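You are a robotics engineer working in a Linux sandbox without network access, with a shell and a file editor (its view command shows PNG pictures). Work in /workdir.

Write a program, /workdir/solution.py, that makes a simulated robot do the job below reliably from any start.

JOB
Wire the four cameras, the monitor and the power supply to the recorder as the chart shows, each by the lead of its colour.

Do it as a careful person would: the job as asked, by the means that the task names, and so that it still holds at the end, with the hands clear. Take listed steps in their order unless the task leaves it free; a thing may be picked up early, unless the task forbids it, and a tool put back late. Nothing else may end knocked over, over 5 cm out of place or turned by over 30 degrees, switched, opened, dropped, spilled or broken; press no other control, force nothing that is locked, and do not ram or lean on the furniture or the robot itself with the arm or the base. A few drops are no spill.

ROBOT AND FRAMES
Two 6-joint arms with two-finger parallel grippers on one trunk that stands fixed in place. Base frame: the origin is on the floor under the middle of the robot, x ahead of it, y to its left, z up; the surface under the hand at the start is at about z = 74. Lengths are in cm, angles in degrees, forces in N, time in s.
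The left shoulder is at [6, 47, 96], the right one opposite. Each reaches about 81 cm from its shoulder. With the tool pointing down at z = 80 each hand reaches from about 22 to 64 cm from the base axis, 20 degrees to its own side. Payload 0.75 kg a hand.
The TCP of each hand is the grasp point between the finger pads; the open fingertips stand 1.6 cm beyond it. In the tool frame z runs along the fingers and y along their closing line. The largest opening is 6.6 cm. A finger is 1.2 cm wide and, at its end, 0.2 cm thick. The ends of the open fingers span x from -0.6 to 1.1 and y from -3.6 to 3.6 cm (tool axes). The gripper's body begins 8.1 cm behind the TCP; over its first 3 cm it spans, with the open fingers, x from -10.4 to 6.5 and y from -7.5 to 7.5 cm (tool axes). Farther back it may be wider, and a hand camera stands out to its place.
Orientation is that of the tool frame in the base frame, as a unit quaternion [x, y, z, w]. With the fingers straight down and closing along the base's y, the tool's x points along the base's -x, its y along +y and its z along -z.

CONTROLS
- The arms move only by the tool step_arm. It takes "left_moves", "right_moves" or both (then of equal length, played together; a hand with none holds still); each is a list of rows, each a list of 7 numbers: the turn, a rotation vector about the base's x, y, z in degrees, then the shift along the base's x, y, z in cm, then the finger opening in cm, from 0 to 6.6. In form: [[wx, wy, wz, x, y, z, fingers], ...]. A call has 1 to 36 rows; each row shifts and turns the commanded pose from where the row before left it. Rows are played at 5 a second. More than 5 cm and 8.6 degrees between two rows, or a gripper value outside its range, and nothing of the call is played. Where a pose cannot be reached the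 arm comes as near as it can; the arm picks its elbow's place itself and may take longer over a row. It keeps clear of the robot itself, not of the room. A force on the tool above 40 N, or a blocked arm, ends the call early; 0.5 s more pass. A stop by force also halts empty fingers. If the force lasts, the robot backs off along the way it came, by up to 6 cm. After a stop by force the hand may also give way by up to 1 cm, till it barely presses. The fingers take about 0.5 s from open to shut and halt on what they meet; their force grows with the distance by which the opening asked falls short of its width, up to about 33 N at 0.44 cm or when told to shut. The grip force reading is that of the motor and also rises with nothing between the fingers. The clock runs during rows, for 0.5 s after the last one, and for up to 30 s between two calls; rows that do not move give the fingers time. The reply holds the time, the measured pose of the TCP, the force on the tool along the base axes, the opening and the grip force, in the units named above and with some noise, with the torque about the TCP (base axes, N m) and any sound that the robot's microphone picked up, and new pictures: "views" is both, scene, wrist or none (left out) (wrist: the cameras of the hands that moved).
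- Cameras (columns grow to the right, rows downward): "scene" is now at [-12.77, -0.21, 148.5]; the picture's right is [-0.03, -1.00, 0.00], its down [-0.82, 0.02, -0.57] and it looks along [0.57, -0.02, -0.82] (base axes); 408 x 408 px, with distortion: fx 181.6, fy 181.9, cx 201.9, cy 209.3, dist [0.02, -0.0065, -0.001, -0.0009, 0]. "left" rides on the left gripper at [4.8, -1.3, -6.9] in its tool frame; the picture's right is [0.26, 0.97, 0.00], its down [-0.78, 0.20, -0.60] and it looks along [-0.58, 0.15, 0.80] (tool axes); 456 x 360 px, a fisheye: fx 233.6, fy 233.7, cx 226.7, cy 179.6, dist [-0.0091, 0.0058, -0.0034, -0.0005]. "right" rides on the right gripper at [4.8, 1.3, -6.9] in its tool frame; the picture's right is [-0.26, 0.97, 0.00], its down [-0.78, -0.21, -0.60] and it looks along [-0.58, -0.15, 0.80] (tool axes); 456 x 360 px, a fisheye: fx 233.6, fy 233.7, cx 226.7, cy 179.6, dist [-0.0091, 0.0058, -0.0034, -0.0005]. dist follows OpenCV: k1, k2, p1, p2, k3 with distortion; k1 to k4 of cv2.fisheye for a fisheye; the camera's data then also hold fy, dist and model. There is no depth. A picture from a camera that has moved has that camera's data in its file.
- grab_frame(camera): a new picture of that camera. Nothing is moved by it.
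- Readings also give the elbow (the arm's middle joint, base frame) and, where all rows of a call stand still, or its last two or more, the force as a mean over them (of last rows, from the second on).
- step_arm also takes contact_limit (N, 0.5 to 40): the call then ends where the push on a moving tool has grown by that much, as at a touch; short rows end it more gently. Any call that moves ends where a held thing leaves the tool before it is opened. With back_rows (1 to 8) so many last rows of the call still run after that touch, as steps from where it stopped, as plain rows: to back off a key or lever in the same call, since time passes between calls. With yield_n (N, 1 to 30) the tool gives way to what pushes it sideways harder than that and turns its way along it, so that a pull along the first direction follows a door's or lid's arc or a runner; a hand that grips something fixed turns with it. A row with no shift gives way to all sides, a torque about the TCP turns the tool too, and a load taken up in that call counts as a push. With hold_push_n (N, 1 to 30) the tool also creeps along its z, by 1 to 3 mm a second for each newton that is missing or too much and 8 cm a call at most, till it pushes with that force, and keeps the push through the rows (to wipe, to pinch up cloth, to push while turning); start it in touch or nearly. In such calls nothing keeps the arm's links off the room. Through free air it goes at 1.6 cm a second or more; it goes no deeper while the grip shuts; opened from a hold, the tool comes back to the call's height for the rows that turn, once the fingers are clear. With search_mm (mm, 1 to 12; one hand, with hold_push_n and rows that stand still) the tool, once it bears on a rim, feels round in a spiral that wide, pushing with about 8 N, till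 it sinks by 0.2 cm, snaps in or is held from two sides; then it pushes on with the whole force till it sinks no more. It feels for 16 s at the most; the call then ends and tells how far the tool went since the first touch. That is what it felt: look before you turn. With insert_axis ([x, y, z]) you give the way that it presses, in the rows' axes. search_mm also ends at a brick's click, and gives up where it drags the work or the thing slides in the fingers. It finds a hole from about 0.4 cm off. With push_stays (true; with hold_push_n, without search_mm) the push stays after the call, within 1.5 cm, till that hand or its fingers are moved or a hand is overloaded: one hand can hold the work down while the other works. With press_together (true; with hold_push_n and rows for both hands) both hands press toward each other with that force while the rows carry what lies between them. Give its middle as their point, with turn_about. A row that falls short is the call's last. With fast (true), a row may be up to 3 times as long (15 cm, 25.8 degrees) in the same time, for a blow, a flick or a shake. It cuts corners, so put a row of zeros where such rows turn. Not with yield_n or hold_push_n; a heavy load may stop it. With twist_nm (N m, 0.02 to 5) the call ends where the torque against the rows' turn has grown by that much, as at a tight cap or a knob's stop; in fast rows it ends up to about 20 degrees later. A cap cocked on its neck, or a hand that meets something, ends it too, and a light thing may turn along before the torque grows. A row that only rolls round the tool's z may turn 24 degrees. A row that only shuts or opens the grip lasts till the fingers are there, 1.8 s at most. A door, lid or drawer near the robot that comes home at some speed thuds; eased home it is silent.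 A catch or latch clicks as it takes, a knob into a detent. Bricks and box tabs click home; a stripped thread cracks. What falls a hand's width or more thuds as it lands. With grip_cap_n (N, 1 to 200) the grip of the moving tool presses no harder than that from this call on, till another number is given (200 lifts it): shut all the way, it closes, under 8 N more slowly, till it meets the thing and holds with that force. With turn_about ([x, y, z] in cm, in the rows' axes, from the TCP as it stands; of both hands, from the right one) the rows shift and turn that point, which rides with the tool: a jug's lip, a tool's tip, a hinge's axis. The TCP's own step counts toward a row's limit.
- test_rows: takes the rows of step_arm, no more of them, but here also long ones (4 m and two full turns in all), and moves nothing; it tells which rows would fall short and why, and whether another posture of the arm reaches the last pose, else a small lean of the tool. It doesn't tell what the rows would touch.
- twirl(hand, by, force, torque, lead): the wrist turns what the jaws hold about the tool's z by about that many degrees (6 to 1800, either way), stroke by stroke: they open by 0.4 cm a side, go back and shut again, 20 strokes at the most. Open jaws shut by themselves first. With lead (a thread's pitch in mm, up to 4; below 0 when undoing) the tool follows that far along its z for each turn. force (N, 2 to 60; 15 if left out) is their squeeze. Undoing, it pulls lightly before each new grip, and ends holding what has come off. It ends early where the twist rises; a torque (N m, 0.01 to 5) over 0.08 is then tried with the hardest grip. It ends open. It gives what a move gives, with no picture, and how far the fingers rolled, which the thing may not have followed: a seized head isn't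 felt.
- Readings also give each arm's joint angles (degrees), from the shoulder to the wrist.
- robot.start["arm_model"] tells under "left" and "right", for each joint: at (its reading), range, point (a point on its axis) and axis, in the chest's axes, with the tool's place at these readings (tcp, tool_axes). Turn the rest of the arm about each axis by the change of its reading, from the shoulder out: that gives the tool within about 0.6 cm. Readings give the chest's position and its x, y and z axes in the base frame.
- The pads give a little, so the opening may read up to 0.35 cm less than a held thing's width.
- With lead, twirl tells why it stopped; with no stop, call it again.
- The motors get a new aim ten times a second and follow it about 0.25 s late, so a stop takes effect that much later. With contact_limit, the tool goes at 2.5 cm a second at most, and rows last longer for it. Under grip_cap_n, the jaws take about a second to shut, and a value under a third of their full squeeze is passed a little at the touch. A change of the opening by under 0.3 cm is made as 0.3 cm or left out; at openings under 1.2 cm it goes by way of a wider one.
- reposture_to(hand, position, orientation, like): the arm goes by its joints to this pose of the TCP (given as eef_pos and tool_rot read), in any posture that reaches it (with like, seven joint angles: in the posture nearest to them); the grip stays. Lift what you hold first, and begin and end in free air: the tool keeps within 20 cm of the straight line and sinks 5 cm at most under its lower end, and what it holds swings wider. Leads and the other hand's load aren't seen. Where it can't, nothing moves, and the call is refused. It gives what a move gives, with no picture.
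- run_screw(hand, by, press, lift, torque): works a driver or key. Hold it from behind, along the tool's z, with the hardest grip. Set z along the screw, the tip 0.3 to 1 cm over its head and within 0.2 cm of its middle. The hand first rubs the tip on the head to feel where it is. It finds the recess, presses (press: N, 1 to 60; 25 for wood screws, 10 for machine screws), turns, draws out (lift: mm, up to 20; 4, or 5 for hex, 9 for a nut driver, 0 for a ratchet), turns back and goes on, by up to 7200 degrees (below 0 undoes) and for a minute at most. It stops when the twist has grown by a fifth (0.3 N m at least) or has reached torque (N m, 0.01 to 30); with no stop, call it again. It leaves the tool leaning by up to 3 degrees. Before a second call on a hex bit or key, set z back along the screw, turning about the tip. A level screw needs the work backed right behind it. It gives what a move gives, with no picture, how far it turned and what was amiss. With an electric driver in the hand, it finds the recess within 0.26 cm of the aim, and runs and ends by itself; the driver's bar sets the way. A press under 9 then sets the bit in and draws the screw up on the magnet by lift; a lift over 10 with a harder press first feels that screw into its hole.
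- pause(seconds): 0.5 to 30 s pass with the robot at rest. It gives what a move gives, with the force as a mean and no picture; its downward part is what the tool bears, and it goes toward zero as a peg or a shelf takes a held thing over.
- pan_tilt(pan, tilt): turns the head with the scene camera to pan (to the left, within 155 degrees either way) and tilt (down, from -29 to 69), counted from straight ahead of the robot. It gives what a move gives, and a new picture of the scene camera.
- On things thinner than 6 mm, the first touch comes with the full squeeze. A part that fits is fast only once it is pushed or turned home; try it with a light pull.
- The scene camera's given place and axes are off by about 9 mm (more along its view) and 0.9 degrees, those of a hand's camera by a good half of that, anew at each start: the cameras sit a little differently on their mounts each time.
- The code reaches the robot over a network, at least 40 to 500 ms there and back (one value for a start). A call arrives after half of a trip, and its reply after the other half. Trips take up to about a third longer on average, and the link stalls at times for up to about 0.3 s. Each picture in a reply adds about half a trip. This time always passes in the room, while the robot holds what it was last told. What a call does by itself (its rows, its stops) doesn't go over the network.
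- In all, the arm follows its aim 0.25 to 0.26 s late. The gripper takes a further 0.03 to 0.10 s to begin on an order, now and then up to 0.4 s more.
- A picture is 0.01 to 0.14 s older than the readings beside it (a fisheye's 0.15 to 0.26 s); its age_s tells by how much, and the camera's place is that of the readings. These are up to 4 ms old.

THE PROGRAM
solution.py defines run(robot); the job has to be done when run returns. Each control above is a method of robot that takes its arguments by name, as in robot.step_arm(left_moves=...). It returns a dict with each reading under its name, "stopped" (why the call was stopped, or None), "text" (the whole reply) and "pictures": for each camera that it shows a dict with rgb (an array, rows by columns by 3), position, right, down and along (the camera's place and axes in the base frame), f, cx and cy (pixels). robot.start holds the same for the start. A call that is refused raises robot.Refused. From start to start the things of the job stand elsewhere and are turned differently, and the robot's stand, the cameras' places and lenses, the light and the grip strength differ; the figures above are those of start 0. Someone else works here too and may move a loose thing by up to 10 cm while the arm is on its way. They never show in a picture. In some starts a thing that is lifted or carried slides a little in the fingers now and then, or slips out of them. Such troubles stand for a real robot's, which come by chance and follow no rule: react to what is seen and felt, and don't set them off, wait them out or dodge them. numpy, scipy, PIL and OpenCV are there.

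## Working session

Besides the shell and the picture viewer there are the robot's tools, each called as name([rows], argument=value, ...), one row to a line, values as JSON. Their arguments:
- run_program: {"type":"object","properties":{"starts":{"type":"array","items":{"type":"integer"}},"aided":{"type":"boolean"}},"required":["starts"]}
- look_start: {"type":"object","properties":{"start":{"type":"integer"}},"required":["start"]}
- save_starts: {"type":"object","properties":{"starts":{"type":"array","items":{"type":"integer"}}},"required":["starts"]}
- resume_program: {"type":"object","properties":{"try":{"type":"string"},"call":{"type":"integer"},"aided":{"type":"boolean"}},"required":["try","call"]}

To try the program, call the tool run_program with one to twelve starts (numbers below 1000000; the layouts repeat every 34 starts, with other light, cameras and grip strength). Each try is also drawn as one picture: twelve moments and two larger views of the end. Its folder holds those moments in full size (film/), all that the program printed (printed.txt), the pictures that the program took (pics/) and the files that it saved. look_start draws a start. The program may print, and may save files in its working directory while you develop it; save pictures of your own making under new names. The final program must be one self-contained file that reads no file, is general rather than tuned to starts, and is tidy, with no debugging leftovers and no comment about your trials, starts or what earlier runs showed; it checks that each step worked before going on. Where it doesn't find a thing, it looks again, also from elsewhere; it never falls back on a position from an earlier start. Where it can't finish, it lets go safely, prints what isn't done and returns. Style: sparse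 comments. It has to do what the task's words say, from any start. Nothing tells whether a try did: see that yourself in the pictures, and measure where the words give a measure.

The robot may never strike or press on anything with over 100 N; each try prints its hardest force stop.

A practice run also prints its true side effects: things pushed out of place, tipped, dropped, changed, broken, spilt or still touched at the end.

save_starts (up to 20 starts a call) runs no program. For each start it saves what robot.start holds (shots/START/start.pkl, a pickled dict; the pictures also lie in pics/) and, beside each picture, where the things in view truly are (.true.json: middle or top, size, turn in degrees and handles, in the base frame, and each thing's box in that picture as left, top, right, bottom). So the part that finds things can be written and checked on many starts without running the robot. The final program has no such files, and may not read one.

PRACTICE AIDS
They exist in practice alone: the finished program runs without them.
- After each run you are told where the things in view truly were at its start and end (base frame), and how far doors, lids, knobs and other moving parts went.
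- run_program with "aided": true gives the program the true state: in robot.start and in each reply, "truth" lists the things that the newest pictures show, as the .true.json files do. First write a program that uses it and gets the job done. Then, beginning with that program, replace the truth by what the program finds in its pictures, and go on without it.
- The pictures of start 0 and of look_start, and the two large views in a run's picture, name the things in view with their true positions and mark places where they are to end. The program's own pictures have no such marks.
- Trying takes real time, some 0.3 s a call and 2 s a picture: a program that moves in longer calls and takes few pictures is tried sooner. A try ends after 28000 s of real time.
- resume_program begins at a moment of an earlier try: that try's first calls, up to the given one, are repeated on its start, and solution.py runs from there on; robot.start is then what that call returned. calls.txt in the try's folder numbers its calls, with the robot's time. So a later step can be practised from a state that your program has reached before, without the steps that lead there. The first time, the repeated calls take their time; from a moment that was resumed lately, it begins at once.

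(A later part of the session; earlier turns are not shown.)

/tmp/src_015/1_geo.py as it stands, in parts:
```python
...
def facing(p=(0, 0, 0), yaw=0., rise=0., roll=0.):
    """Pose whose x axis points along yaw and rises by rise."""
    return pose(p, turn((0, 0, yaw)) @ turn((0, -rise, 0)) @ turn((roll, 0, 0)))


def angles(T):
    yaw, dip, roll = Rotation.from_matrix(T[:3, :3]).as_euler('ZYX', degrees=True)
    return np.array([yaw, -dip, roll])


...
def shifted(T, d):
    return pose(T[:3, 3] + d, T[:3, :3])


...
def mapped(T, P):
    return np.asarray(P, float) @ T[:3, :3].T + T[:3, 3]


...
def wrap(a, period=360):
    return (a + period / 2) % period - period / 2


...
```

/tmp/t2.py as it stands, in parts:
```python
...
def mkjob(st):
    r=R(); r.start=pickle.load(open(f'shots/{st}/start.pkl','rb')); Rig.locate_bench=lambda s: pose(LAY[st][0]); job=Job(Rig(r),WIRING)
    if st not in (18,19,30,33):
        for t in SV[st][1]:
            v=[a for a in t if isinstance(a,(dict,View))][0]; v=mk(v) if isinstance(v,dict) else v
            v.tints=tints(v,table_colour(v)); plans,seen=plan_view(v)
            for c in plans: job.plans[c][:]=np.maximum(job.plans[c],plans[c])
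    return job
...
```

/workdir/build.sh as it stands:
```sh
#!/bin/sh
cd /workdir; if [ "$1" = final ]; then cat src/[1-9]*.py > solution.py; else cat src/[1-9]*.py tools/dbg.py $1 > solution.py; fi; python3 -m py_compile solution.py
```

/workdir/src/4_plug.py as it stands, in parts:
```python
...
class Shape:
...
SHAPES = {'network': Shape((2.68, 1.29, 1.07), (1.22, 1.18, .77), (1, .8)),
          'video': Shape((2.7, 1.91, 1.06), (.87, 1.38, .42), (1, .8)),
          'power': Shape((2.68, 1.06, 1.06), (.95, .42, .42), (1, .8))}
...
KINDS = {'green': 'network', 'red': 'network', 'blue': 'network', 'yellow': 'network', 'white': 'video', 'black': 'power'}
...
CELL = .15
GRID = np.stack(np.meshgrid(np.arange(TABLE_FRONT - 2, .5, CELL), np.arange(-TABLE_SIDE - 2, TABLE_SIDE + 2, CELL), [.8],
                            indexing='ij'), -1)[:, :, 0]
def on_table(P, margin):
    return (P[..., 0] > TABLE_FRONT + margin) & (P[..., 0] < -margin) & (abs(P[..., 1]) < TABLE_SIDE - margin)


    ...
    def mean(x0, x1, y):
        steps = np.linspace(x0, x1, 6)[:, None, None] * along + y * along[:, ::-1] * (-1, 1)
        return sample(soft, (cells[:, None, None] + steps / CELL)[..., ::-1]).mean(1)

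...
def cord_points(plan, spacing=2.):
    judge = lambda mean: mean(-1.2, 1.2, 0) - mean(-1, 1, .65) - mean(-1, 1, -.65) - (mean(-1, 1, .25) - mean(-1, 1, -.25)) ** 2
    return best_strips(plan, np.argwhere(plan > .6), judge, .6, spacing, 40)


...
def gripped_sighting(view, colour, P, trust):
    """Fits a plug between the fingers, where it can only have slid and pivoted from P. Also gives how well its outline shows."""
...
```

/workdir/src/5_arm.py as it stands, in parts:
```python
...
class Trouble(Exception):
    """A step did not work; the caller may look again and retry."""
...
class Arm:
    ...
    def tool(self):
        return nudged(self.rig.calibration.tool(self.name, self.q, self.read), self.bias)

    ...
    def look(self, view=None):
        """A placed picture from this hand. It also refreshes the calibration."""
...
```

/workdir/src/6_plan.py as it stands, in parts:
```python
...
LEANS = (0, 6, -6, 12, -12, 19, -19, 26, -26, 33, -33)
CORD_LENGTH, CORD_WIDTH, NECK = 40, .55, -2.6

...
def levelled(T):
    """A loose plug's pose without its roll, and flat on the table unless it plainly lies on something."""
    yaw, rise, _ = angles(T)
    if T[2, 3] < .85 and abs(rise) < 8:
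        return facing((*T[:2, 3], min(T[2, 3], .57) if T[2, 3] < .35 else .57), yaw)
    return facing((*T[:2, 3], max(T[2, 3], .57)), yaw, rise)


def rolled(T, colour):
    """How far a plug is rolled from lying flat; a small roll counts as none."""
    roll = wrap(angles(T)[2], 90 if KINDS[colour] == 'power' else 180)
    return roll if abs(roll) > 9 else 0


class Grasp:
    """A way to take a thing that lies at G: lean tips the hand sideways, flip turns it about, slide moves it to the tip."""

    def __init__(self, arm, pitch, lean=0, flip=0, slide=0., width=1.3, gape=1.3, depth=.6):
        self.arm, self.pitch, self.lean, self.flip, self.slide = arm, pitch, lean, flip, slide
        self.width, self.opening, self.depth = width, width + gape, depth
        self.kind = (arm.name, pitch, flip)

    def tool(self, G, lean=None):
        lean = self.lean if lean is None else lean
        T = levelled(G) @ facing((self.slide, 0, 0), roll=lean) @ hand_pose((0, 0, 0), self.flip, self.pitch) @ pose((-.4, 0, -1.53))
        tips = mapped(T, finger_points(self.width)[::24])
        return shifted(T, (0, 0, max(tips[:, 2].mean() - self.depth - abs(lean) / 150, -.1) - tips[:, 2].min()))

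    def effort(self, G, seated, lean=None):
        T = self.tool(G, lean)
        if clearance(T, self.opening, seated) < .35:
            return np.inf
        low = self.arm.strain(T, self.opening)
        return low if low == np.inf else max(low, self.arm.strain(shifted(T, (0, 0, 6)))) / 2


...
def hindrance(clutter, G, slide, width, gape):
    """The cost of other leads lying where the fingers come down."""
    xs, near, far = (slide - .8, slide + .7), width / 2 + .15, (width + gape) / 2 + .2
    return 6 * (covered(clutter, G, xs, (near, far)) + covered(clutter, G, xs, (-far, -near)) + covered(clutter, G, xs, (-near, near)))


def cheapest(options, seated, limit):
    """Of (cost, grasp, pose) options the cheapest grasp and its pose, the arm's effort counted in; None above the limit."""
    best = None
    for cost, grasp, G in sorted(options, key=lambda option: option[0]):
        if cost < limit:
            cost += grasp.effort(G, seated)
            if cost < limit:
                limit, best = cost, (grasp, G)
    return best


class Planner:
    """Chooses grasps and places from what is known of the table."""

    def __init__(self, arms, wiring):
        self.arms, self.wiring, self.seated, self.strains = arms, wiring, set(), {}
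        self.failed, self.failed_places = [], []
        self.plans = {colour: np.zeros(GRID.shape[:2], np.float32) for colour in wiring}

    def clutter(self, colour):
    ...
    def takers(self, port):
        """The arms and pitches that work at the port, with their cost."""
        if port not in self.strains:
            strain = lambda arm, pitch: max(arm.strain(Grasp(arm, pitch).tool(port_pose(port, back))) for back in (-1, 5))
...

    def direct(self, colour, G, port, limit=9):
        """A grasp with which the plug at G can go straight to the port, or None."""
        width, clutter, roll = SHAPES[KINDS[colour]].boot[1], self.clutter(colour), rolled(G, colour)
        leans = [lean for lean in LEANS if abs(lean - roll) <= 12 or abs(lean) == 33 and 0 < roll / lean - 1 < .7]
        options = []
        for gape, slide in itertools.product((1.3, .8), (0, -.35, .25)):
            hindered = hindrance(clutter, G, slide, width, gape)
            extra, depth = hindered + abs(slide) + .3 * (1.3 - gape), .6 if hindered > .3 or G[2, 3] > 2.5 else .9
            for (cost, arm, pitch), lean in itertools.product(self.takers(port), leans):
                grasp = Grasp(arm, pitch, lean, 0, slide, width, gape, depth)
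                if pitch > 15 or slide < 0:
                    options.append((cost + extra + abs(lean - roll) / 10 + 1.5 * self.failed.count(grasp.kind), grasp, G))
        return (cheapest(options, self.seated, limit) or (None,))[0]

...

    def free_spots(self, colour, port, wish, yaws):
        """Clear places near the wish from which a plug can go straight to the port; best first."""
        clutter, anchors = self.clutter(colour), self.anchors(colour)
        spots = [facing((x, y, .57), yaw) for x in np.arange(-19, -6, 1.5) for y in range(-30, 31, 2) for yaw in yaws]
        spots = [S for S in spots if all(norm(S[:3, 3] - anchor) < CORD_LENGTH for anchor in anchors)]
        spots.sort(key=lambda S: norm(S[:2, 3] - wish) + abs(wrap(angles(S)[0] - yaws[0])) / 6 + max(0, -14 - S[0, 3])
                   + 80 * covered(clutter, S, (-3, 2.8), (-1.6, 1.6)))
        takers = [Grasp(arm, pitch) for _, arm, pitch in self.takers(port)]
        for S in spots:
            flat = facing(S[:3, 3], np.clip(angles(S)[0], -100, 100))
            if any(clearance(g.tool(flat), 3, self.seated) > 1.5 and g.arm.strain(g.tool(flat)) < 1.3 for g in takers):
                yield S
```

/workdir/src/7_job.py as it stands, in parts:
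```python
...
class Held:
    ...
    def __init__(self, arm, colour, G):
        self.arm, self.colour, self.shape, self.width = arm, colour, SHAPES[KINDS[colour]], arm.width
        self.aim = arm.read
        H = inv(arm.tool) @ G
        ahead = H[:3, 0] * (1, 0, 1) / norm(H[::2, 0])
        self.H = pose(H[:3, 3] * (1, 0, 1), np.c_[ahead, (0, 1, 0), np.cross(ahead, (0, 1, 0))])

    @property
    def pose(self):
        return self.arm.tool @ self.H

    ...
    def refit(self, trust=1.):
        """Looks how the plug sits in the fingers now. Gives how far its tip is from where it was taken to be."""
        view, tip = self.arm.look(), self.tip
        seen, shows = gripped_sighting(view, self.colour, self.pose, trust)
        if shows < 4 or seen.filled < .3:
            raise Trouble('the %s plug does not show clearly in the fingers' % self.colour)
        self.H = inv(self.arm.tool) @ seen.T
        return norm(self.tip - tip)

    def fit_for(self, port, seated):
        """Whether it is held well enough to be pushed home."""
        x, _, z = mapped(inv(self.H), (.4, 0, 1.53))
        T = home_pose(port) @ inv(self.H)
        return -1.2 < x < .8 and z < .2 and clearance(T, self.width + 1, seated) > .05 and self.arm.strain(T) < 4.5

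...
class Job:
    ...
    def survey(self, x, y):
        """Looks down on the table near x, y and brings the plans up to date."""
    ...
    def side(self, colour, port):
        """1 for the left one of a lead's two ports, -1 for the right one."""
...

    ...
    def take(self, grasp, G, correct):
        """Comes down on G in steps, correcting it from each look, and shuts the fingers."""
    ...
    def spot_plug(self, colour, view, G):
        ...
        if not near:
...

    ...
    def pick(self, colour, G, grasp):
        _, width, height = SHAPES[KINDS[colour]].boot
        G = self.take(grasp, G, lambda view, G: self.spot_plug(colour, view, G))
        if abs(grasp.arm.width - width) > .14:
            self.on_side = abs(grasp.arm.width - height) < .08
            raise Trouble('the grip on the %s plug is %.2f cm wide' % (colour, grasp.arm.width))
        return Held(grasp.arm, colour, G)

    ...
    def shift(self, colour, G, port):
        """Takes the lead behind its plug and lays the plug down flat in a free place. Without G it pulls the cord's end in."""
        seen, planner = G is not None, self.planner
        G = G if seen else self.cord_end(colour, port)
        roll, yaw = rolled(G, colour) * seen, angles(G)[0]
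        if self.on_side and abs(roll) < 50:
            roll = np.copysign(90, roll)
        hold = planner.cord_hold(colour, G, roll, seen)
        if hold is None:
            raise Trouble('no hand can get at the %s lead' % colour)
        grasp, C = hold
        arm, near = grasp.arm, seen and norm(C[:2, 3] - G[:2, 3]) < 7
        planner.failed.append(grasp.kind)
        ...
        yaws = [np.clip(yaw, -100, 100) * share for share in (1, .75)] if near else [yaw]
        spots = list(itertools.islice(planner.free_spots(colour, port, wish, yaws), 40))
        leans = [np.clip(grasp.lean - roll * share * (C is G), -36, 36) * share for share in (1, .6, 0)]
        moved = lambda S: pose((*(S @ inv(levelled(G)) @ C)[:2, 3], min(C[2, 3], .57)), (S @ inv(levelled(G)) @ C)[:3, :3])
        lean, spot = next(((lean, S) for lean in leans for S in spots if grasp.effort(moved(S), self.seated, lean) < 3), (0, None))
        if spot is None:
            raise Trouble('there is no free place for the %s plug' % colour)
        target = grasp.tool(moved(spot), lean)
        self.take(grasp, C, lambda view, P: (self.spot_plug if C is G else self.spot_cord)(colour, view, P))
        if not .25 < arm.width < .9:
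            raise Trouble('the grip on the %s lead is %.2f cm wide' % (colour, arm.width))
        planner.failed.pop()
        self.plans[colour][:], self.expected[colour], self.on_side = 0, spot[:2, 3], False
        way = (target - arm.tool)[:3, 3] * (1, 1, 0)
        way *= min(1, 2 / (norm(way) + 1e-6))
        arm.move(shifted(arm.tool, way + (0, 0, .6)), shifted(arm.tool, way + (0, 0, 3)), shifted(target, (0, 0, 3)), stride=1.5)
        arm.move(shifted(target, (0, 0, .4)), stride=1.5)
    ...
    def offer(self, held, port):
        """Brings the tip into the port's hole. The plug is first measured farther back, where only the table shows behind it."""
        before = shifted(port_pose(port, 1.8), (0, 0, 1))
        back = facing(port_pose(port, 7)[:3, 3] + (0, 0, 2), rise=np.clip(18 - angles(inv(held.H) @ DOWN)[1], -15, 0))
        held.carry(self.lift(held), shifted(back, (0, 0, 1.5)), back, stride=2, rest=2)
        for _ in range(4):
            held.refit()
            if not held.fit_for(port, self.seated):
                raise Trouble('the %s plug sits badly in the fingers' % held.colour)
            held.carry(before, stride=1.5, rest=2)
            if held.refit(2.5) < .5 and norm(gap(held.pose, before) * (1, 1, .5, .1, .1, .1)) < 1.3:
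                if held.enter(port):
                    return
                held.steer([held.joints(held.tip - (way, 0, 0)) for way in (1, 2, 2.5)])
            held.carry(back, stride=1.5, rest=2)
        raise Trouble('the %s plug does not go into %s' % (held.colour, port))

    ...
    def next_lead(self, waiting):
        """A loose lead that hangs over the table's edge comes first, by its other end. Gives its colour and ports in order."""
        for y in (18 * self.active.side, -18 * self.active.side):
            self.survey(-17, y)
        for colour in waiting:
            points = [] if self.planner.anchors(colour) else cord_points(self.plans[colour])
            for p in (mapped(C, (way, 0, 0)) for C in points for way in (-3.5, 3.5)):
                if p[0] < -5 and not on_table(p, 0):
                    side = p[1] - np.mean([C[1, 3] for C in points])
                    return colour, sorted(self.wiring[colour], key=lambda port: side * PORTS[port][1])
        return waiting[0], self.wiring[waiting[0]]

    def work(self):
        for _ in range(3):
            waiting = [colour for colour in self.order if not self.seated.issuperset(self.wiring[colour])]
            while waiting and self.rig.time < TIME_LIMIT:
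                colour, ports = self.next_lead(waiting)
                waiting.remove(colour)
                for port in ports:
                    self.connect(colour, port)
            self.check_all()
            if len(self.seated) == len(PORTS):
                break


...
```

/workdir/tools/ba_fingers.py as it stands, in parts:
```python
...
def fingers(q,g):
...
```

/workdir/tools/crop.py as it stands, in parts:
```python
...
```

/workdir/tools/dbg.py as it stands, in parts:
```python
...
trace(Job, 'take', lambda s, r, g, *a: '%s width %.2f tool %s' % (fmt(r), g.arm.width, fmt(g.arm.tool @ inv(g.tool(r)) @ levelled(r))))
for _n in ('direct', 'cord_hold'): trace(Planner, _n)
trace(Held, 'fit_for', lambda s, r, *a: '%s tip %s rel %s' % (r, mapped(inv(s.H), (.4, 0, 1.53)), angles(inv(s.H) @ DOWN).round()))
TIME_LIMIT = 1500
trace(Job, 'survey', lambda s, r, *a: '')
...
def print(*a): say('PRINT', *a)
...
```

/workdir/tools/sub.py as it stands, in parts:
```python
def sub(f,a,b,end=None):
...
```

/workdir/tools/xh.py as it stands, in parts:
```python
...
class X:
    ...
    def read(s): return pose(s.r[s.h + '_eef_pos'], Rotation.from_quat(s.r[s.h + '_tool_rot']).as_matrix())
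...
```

```bash
cd /workdir && cp -r src /tmp/src_037 && cat tools/sub.py
python3 - <<'E'
exec(open('tools/sub.py').read())
sub(6,'''def rolled(T, colour):''','''def rolled(T, colour, least):
    """How far a plug is rolled from lying flat. Pictures don't tell a small roll, nor a plug on its side."""
    roll = wrap(angles(T)[2], 90 if KINDS[colour] == 'power' else 180)
    return roll if least < abs(roll) < 56 else 0


def leans_for(colour, roll):
    """Leans with which a plug can be gripped, and their cost. The broad video plug doesn't right itself in the grip."""
    leans = [lean for lean in LEANS if abs(lean - roll) <= 12 or lean == np.clip(roll, -33, 33)]
    return [(abs(lean - roll) / (4 if KINDS[colour] == 'video' else 10), lean) for lean in leans]


''','class Grasp:')
sub(6,'''        return shifted(T, (0, 0, max(tips[:, 2].mean() - self.depth - abs(lean) / 150, -.1) - tips[:, 2].min()))''',
'''        height = max(tips[:, 2].mean() - self.depth - abs(lean) / 150, -.1) + .22 * max(0, abs(lean) - 37)
        return shifted(T, (0, 0, height - tips[:, 2].min()))''')
sub(6,'''def cheapest(options, seated, limit):''','''def cheapest(options, complete, limit):
    """The best of the (cost, ...) options below the limit, or None. complete gives the rest of an option's cost and its result."""
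    best = None
    for cost, *option in sorted(options, key=lambda option: option[0]):
        if cost < limit:
            rest, result = complete(limit - cost, *option)
            if cost + rest < limit:
                limit, best = cost + rest, result
    return best


''','class Planner:')
sub(6,'''        width, clutter, roll = SHAPES''','''        width, clutter, options = SHAPES[KINDS[colour]].boot[1], self.clutter(colour), []
        for gape, slide in itertools.product((1.3, .8), (0, -.35, .25)):
            hindered = hindrance(clutter, G, slide, width, gape)
            extra, depth = hindered + abs(slide) + .3 * (1.3 - gape), .6 if hindered > .3 or G[2, 3] > 2.5 else .9
            for (cost, arm, pitch), (skew, lean) in itertools.product(self.takers(port), leans_for(colour, rolled(G, colour, 20))):
                grasp = Grasp(arm, pitch, lean, 0, slide, width, gape, depth)
                if pitch > 15 or slide < 0:
                    options.append((cost + extra + skew + 1.5 * self.failed.count(grasp.kind), grasp))
        return cheapest(options, lambda _, grasp: (grasp.effort(G, self.seated), grasp), limit)

    def cord_holds(self, colour, G, seen):
        """The cost of each grasp on the lead behind the plug at G, the grasp, and the pose that it refers to."""
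        clutter, anchors = self.clutter(colour), self.anchors(colour)
        away = lambda C: norm(C[:2, 3] - G[:2, 3])
        points = [C for C in cord_points(self.plans[colour]) if away(C) > 4 * seen and all(norm(C[:3, 3] - a) > 10 for a in anchors)]
        along = lambda C: facing((*C[:2, 3], .3), angles(G)[0] + wrap(angles(C)[0] - angles(G)[0], 180))
        holds = [(G, NECK, 0.)] * seen + [(along(C), 0, .5 + away(C) / 4) for C in sorted(points, key=away)[:12]]
        for (C, slide, cost), gape in itertools.product(holds, (1.5, .9)):
            cost += hindrance(clutter, C, slide, CORD_WIDTH, gape) * 1.5 + .6 * (1.5 - gape)
            cost += 2 * sum(norm(C[:2, 3] - place) < 1.5 for place in self.failed_places)
            for arm, pitch, flip, lean in itertools.product(self.arms, (5, 20), (0, 180), LEANS):
                grasp = Grasp(arm, pitch, lean, flip, slide, CORD_WIDTH, gape)
                backwards = max(0, -np.cos(np.radians(angles(C)[0] + flip)))
                yield cost + abs(lean) / 15 + pitch / 60 + flip / 360 * (C is G) + backwards + self.failed.count(grasp.kind), grasp, C

    def relocation(self, colour, G, port, roll, seen):
        """How to take the plug at G by its lead to a free place and roll it flat: grasp, its pose, the place, the tool there."""
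        yaw, spots, efforts = angles(G)[0], {}, {}

        def place(limit, grasp, C):
            effort, near = grasp.effort(C, self.seated), seen and norm(C[:2, 3] - G[:2, 3]) < 7
            if effort < limit and near not in spots:
                wish = np.clip(G[:2, 3] + G[:2, 0] * (3 if near else -4 if seen else -13), (-13, -26), (-10, 26))
                yaws = [np.clip(yaw, -100, 100) * share for share in (1, .75)] if near else [yaw]
                found = list(itertools.islice(self.free_spots(colour, port, wish, yaws), 40))
                spots[near] = found[:6] + found[6::3]
            askew = lambda lean: max(0, abs(wrap(roll + lean - grasp.lean, 180)) - 10) / 4 + abs(lean - grasp.lean) / 60
            options = [(effort + askew(lean) + rank / 10, lean, rank) for lean in RELEASE_LEANS for rank in range(len(spots.get(near, ())))]
            for cost, lean, rank in sorted(option for option in options if option[0] < limit):
                P = spots[near][rank] @ inv(levelled(G)) @ C
                P[2, 3] = min(C[2, 3], .57)
                key = (grasp.kind, id(C), lean, rank)
                efforts[key] = efforts[key] if key in efforts else grasp.effort(P, self.seated, lean)
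                if efforts[key] < 3:
                    return cost, (grasp, C, spots[near][rank], grasp.tool(P, lean))
            return np.inf, None

        return cheapest(self.cord_holds(colour, G, seen), place, 35)

''','    def free_spots(')
sub(6,'''CORD_LENGTH, CORD_WIDTH''','''RELEASE_LEANS = LEANS + (43, -43, 52, -52)
CORD_LENGTH, CORD_WIDTH''')
sub(7,'''        roll, yaw = rolled(G, colour) * seen, angles(G)[0]''','''        plan = planner.relocation(colour, G, port, 90 if self.on_side else rolled(G, colour, 20) * seen, seen)
        if plan is None:
            raise Trouble('no hand can take the %s lead to a free place' % colour)
        grasp, C, spot, target = plan
        arm = grasp.arm
        planner.failed.append(grasp.kind)
        planner.failed_places.append(C[:2, 3])
''','''        self.take(grasp, C, lambda''')
sub(7,'''        _, width, height = SHAPES[KINDS[colour]].boot
        G = self.take(grasp, G, lambda view, G: self.spot_plug(colour, view, G))
        if abs(grasp.arm.width - width) > .14:''','''        def correct(view, G):
            G = self.spot_plug(colour, view, G)
            options = [(skew + .3 * (lean != grasp.lean), lean) for skew, lean in leans_for(colour, rolled(G, colour, 9))]
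            grasp.lean, = cheapest(options, lambda _, lean: (grasp.effort(G, self.seated, lean), [lean]), 9) or [grasp.lean]
            return G

        _, width, height = SHAPES[KINDS[colour]].boot
        G = self.take(grasp, G, correct)
        if abs(grasp.arm.width - width) > .16:''')
sub(7,'''        self.H = pose(H[:3, 3] * (1, 0, 1), np.c_[ahead, (0, 1, 0), np.cross(ahead, (0, 1, 0))])
''','''        self.H = pose(H[:3, 3] * (1, 0, 1), np.c_[ahead, (0, 1, 0), np.cross(ahead, (0, 1, 0))])
        # A grip wider than the boot holds it askew.
        skew = np.degrees(max(0, arm.width - self.shape.boot[1] - .02) / self.shape.boot[2]) * 1.5
        self.H = self.H @ facing(roll=np.clip(wrap(angles(inv(self.H) @ H)[2], 180), -skew, skew))
''')
sub(7,'''        """A loose lead that hangs over''','''        """The lead to do next: a loose one that hangs over the table's edge comes first."""
        for y in (18 * self.active.side, -18 * self.active.side):
            self.survey(-17, y)
        for colour in waiting:
            points = [] if self.planner.anchors(colour) else cord_points(self.plans[colour], 1.1)
            if any(p[0] < -5 and not on_table(p, 1.1) for C in points for p in mapped(C, [(-1.5, 0, 0), (1.5, 0, 0)])):
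                return colour
        return waiting[0]

''','''    def work(self):''')
sub(7,'''                colour, ports = self.next_lead(waiting)
                waiting.remove(colour)
                for port in ports:''','''                colour = self.next_lead(waiting)
                waiting.remove(colour)
                for port in self.wiring[colour]:''')
E
sed -i "s/for _n in ('direct', 'cord_hold')/for _n in ('direct', 'relocation')/" tools/dbg.py; ./build.sh; sed -n '/def shift/,/def lift/p' src/7_job.py
python3 tools/crop.py $(for s in 10 31 3 24 7 13; do grep -B1 -E '!!.*(does not show|sits badly)' runs/037_start$s/trace.txt >/dev/null; awk -v s=$s '/fit v.*shows/{v=$4} /!!.*(does not show|sits badly)/{print "037_start" s ":" substr(v,2)}' runs/037_start$s/trace.txt; done); for s in 10 31 3 24 7 13; do awk -v s=$s '/fit v.*shows/{v=$0} /fit_for/{f=$0} /!!.*(does not show|sits badly)/{print s, v; if ($0~/badly/) print "     ",f}' runs/037_start$s/trace.txt; done | cut -c1-190
```

```text
def sub(f,a,b,end=None):
    import glob; f=glob.glob('/workdir/src/%s_*'%f)[0] if isinstance(f,int) else f; s=open(f).read(); assert s.count(a)==1,(f,a,s.count(a))
    if end: i=s.index(a); j=s.index(end,i); s=s[:i]+b+s[j:]
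    else: s=s.replace(a,b)
    open(f,'w').write(s)
    def shift(self, colour, G, port):
        """Takes the lead behind its plug and lays the plug down flat in a free place. Without G it pulls the cord's end in."""
        seen, planner = G is not None, self.planner
        G = G if seen else self.cord_end(colour, port)
        plan = planner.relocation(colour, G, port, 90 if self.on_side else rolled(G, colour, 20) * seen, seen)
        if plan is None:
            raise Trouble('no hand can take the %s lead to a free place' % colour)
        grasp, C, spot, target = plan
        arm = grasp.arm
        planner.failed.append(grasp.kind)
        planner.failed_places.append(C[:2, 3])
        self.take(grasp, C, lambda view, P: (self.spot_plug if C is G else self.spot_cord)(colour, view, P))
        if not .25 < arm.width < .9:
            raise Trouble('the grip on the %s lead is %.2f cm wide' % (colour, arm.width))
        planner.failed.pop()
        self.plans[colour][:], self.expected[colour], self.on_side = 0, spot[:2, 3], False
        way = (target - arm.tool)[:3, 3] * (1, 1, 0)
        way *= min(1, 2 / (norm(way) + 1e-6))
        arm.move(shifted(arm.tool, way + (0, 0, .6)), shifted(arm.tool, way + (0, 0, 3)), shifted(target, (0, 0, 3)), stride=1.5)
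        arm.move(shifted(target, (0, 0, .4)), stride=1.5)
        self.let_go(arm, 2.2)

    def lift(self, held):
10  77  134     fit v19 black [-8.25 -9.52 4.80 | 1 5 -1] score 0.54 (m 0.55 f 0.67 s 0.14 sh 0.49 sur 1) shows 8.5 true [-9.3 -9.6  5.6] 1 -4
       77  134 fit_for (48 V ) -> False tip [-1.03  0.05  0.27] rel [-1. 13. -0.]
10 352  656     fit v83 white [-7.96 32.39 5.87 | -0 -37 -2] score 0.31 (m 0.85 f 0.22 s 0.45 sh 0.84 sur 0) shows 10.3 true [-8.7 32.1  5.7] 1 6
31 150  312     fit v38 black [-4.36 -9.16 4.31 | -0 0 0] score 0.41 (m 0.71 f 0.63 s 0.50 sh 0.40 sur 2) shows 3.8 true [-4.1 -9.5  4.6] 0 -3
31 198  400     fit v46 black [-9.10 -9.58 4.96 | -2 -16 -0] score 0.80 (m 0.70 f 0.92 s 0.00 sh 0.57 sur 2) shows 8.2 true [-8.8 -9.8  5.1] 1 -23
      198  400 fit_for (48 V ) -> False tip [-0.12  0.03  0.37] rel [ 3. 35. -1.]
3 195  375     fit v46 black [-9.50 -32.13 7.44 | -1 6 2] score 0.67 (m 0.52 f 0.92 s 0.07 sh 0.62 sur 2) shows 8.5 true [ -8.7 -31.9   7.5] 1 5
      195  375 fit_for (supply ) -> False tip [ 1.05  0.05 -0.89] rel [ 3. 12. -1.]
24  45   85     fit v13 black [-8.39 -32.57 6.54 | -0 21 0] score 0.91 (m 0.89 f 1.00 s 0.06 sh 0.45 sur 1) shows 6.6 true [ -7.7 -32.4   6.6] -2 23
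       45   85 fit_for (supply ) -> False tip [-0.68  0.   -0.62] rel [-0. -5. -1.]
7 229  396     fit v58 yellow [-7.93 -3.89 5.45 | 1 -2 2] score 0.64 (m 0.43 f 0.86 s 0.00 sh 0.56 sur 1) shows 9.9 
      229  396 fit_for (CH 4 ) -> False tip [-0.15  0.08  0.25] rel [-1.  6.  1.]
13 299  514     fit v70 red [-10.70 1.88 5.47 | -1 -4 1] score 0.89 (m 0.97 f 0.81 s 0.00 sh 0.65 sur 1) shows 13.9 true [-11.    2.1   5.6] -1 -2
      299  514 fit_for (CH 2 ) -> False tip [ 0.98 -0.   -0.33] rel [ 0. 22. -0.]
```

View /workdir/v/a.png

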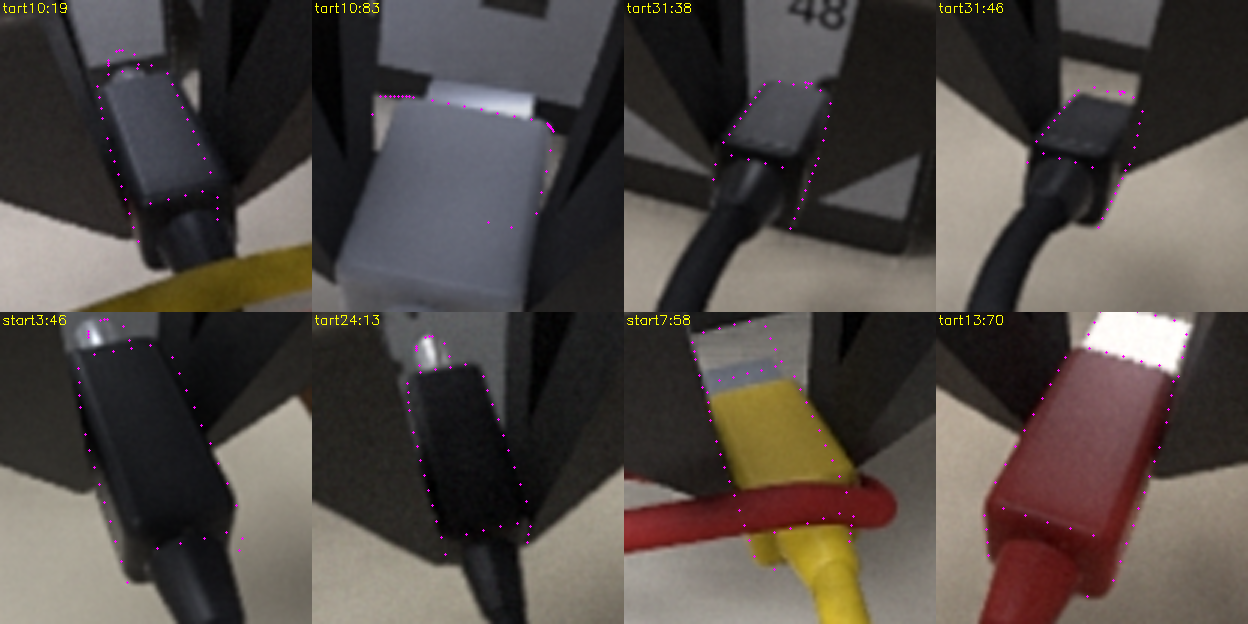

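```bash
cd /workdir && python3 - <<'E'
exec(open('tools/sub.py').read())
sub(7,'''        """Looks how the plug sits in the fingers now.''','''        """Looks how the plug sits in the fingers. Gives how far its tip is from where it was taken to be; None if unclear."""
        view, tip = self.arm.look(), self.tip
        seen, shows = gripped_sighting(view, self.colour, self.pose, trust)
        if shows > 4 and (seen.filled > .3 or self.colour == 'white' and seen.spilt < .35):
            self.H = inv(self.arm.tool) @ seen.T
            return norm(self.tip - tip)

''','    def fit_for(')
sub(7,'''            held.refit()
            if not held.fit_for(port, self.seated):''','''            if held.refit() is None or not held.fit_for(port, self.seated):''')
sub(7,'''if held.refit(2.5) < .5 and''','''if (held.refit(2.5) or 0) < .5 and''')
E
./build.sh; cat > /tmp/f.py <<'E'
import sys; sys.argv=['x']; exec(open('/tmp/t2.py').read().split("if __name__")[0])
for st in (0,6):
  job=mkjob(st); pl=job.planner
  for c in pl.plans: pl.plans[c][:]=0
  for port,x,y,yaw in (('CAM A',-18,19,68),('CAM A',-9,26,66),('CAM A',-24,28,95),('CH 2',-11,-17,-61),('CH 2',-18,-26,-97),('CH 2',-22,-8,-100),('CH 4',-13,10,80),('VIDEO',-19,-3,-100),('CAM C',-11,-26,-76),('CH 3',-8,3,20)):
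    G=facing((x,y,.6),yaw)
    for k in np.arange(1.5,20,.1):
        p=mapped(G,(-k,0,0)); i,j=((p[:2]-GRID[0,0,:2])/CELL).round().astype(int); cv2.circle(pl.plans['red'],(int(j),int(i)),1,1.,-1)
    out=[]
    for roll in (90,0):
        t0=time.time(); r=pl.relocation('red',G,port,roll,True)
        if r is None: out.append('None %.0fs'%(time.time()-t0)); continue
        g,C,S,T=r; l2=np.degrees(np.arcsin(T[2,1]))*(1 if g.flip==0 else -1)
        out.append('%s p%d f%d l%d>%d at %.0f spot %s yaw %d %.0fs'%(g.arm.name,g.pitch,g.flip,g.lean,l2,norm(C[:2,3]-G[:2,3]),S[:2,3],angles(S)[0],time.time()-t0))
    pl.plans['red'][:]=0
    print(st,port,x,y,yaw,' || '.join(out))
E
python3 /tmp/f.py
```

```text
0 CAM A -18 19 68 left p5 f180 l26>-52 at 0 spot [-13.  22.] yaw 68 2s || left p5 f0 l0>0 at 0 spot [-13.  22.] yaw 68 0s
0 CAM A -9 26 66 left p5 f180 l12>-52 at 0 spot [-10.  26.] yaw 66 3s || left p5 f0 l0>0 at 0 spot [-10.  26.] yaw 66 0s
0 CAM A -24 28 95 left p5 f180 l26>-51 at 0 spot [-13.  26.] yaw 95 1s || left p5 f0 l0>0 at 0 spot [-13.  26.] yaw 95 0s
0 CH 2 -11 -17 -61 right p5 f180 l-26>52 at 7 spot [-13. -14.] yaw -60 3s || right p5 f0 l0>0 at 0 spot [-10. -20.] yaw -60 0s
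0 CH 2 -18 -26 -97 right p5 f180 l-26>52 at 0 spot [-13. -26.] yaw -96 1s || right p5 f0 l0>0 at 0 spot [-13. -26.] yaw -96 0s
0 CH 2 -22 -8 -100 right p5 f180 l-26>52 at 0 spot [-13. -10.] yaw -99 1s || right p5 f0 l0>0 at 0 spot [-13. -10.] yaw -99 0s
0 CH 4 -13 10 80 right p5 f0 l26>-52 at 8 spot [-13.   6.] yaw 80 4s || right p20 f0 l0>0 at 0 spot [-13.  12.] yaw 80 1s
0 VIDEO -19 -3 -100 right p5 f180 l-26>52 at 0 spot [-13.   0.] yaw -99 2s || right p5 f0 l0>0 at 0 spot [-13.   0.] yaw -99 1s
0 CAM C -11 -26 -76 right p5 f180 l-26>52 at 10 spot [-11.5 -22. ] yaw -75 2s || right p5 f0 l0>0 at 0 spot [-10. -26.] yaw -75 0s
0 CH 3 -8 3 20 right p5 f0 l26>-52 at 9 spot [-11.5   0. ] yaw 20 2s || right p20 f0 l0>0 at 0 spot [-10.   4.] yaw 20 0s
6 CAM A -18 19 68 left p5 f180 l26>-52 at 0 spot [-11.5  22. ] yaw 68 2s || left p5 f0 l6>6 at 0 spot [-13.  22.] yaw 68 0s
6 CAM A -9 26 66 left p5 f180 l12>-52 at 0 spot [-10.  26.] yaw 66 3s || left p5 f0 l0>0 at 0 spot [-10.  26.] yaw 66 0s
6 CAM A -24 28 95 left p5 f180 l26>-51 at 0 spot [-13.  26.] yaw 95 1s || left p5 f0 l12>12 at 0 spot [-13.  26.] yaw 95 0s
6 CH 2 -11 -17 -61 right p5 f180 l-12>52 at 0 spot [-10. -20.] yaw -60 3s || right p5 f0 l0>0 at 0 spot [-10. -20.] yaw -60 0s
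6 CH 2 -18 -26 -97 right p5 f180 l-26>52 at 0 spot [-13. -26.] yaw -96 1s || right p5 f0 l0>0 at 0 spot [-13. -26.] yaw -96 0s
6 CH 2 -22 -8 -100 right p5 f0 l-26>52 at 0 spot [-13. -10.] yaw -99 1s || right p5 f0 l-12>-12 at 0 spot [-13. -10.] yaw -99 1s
6 CH 4 -13 10 80 left p5 f180 l26>-52 at 0 spot [-11.5  12. ] yaw 80 3s || left p5 f0 l0>0 at 0 spot [-13.  12.] yaw 80 1s
6 VIDEO -19 -3 -100 right p5 f180 l-26>52 at 0 spot [-13.  -6.] yaw -99 2s || left p5 f0 l0>0 at 0 spot [-13.  -6.] yaw -99 1s
6 CAM C -11 -26 -76 right p5 f180 l-12>52 at 0 spot [-10. -26.] yaw -75 2s || right p5 f0 l0>0 at 0 spot [-10. -26.] yaw -75 0s
6 CH 3 -8 3 20 right p5 f0 l-26>52 at 9 spot [-11.5   2. ] yaw 20 3s || right p20 f0 l0>0 at 0 spot [-10.   4.] yaw 20 0s
```

```bash
cd /workdir && sed -i 's/^TIME_LIMIT = 1500/TIME_LIMIT = 1900/' tools/dbg.py && ./build.sh
```

```text
(no output)
```

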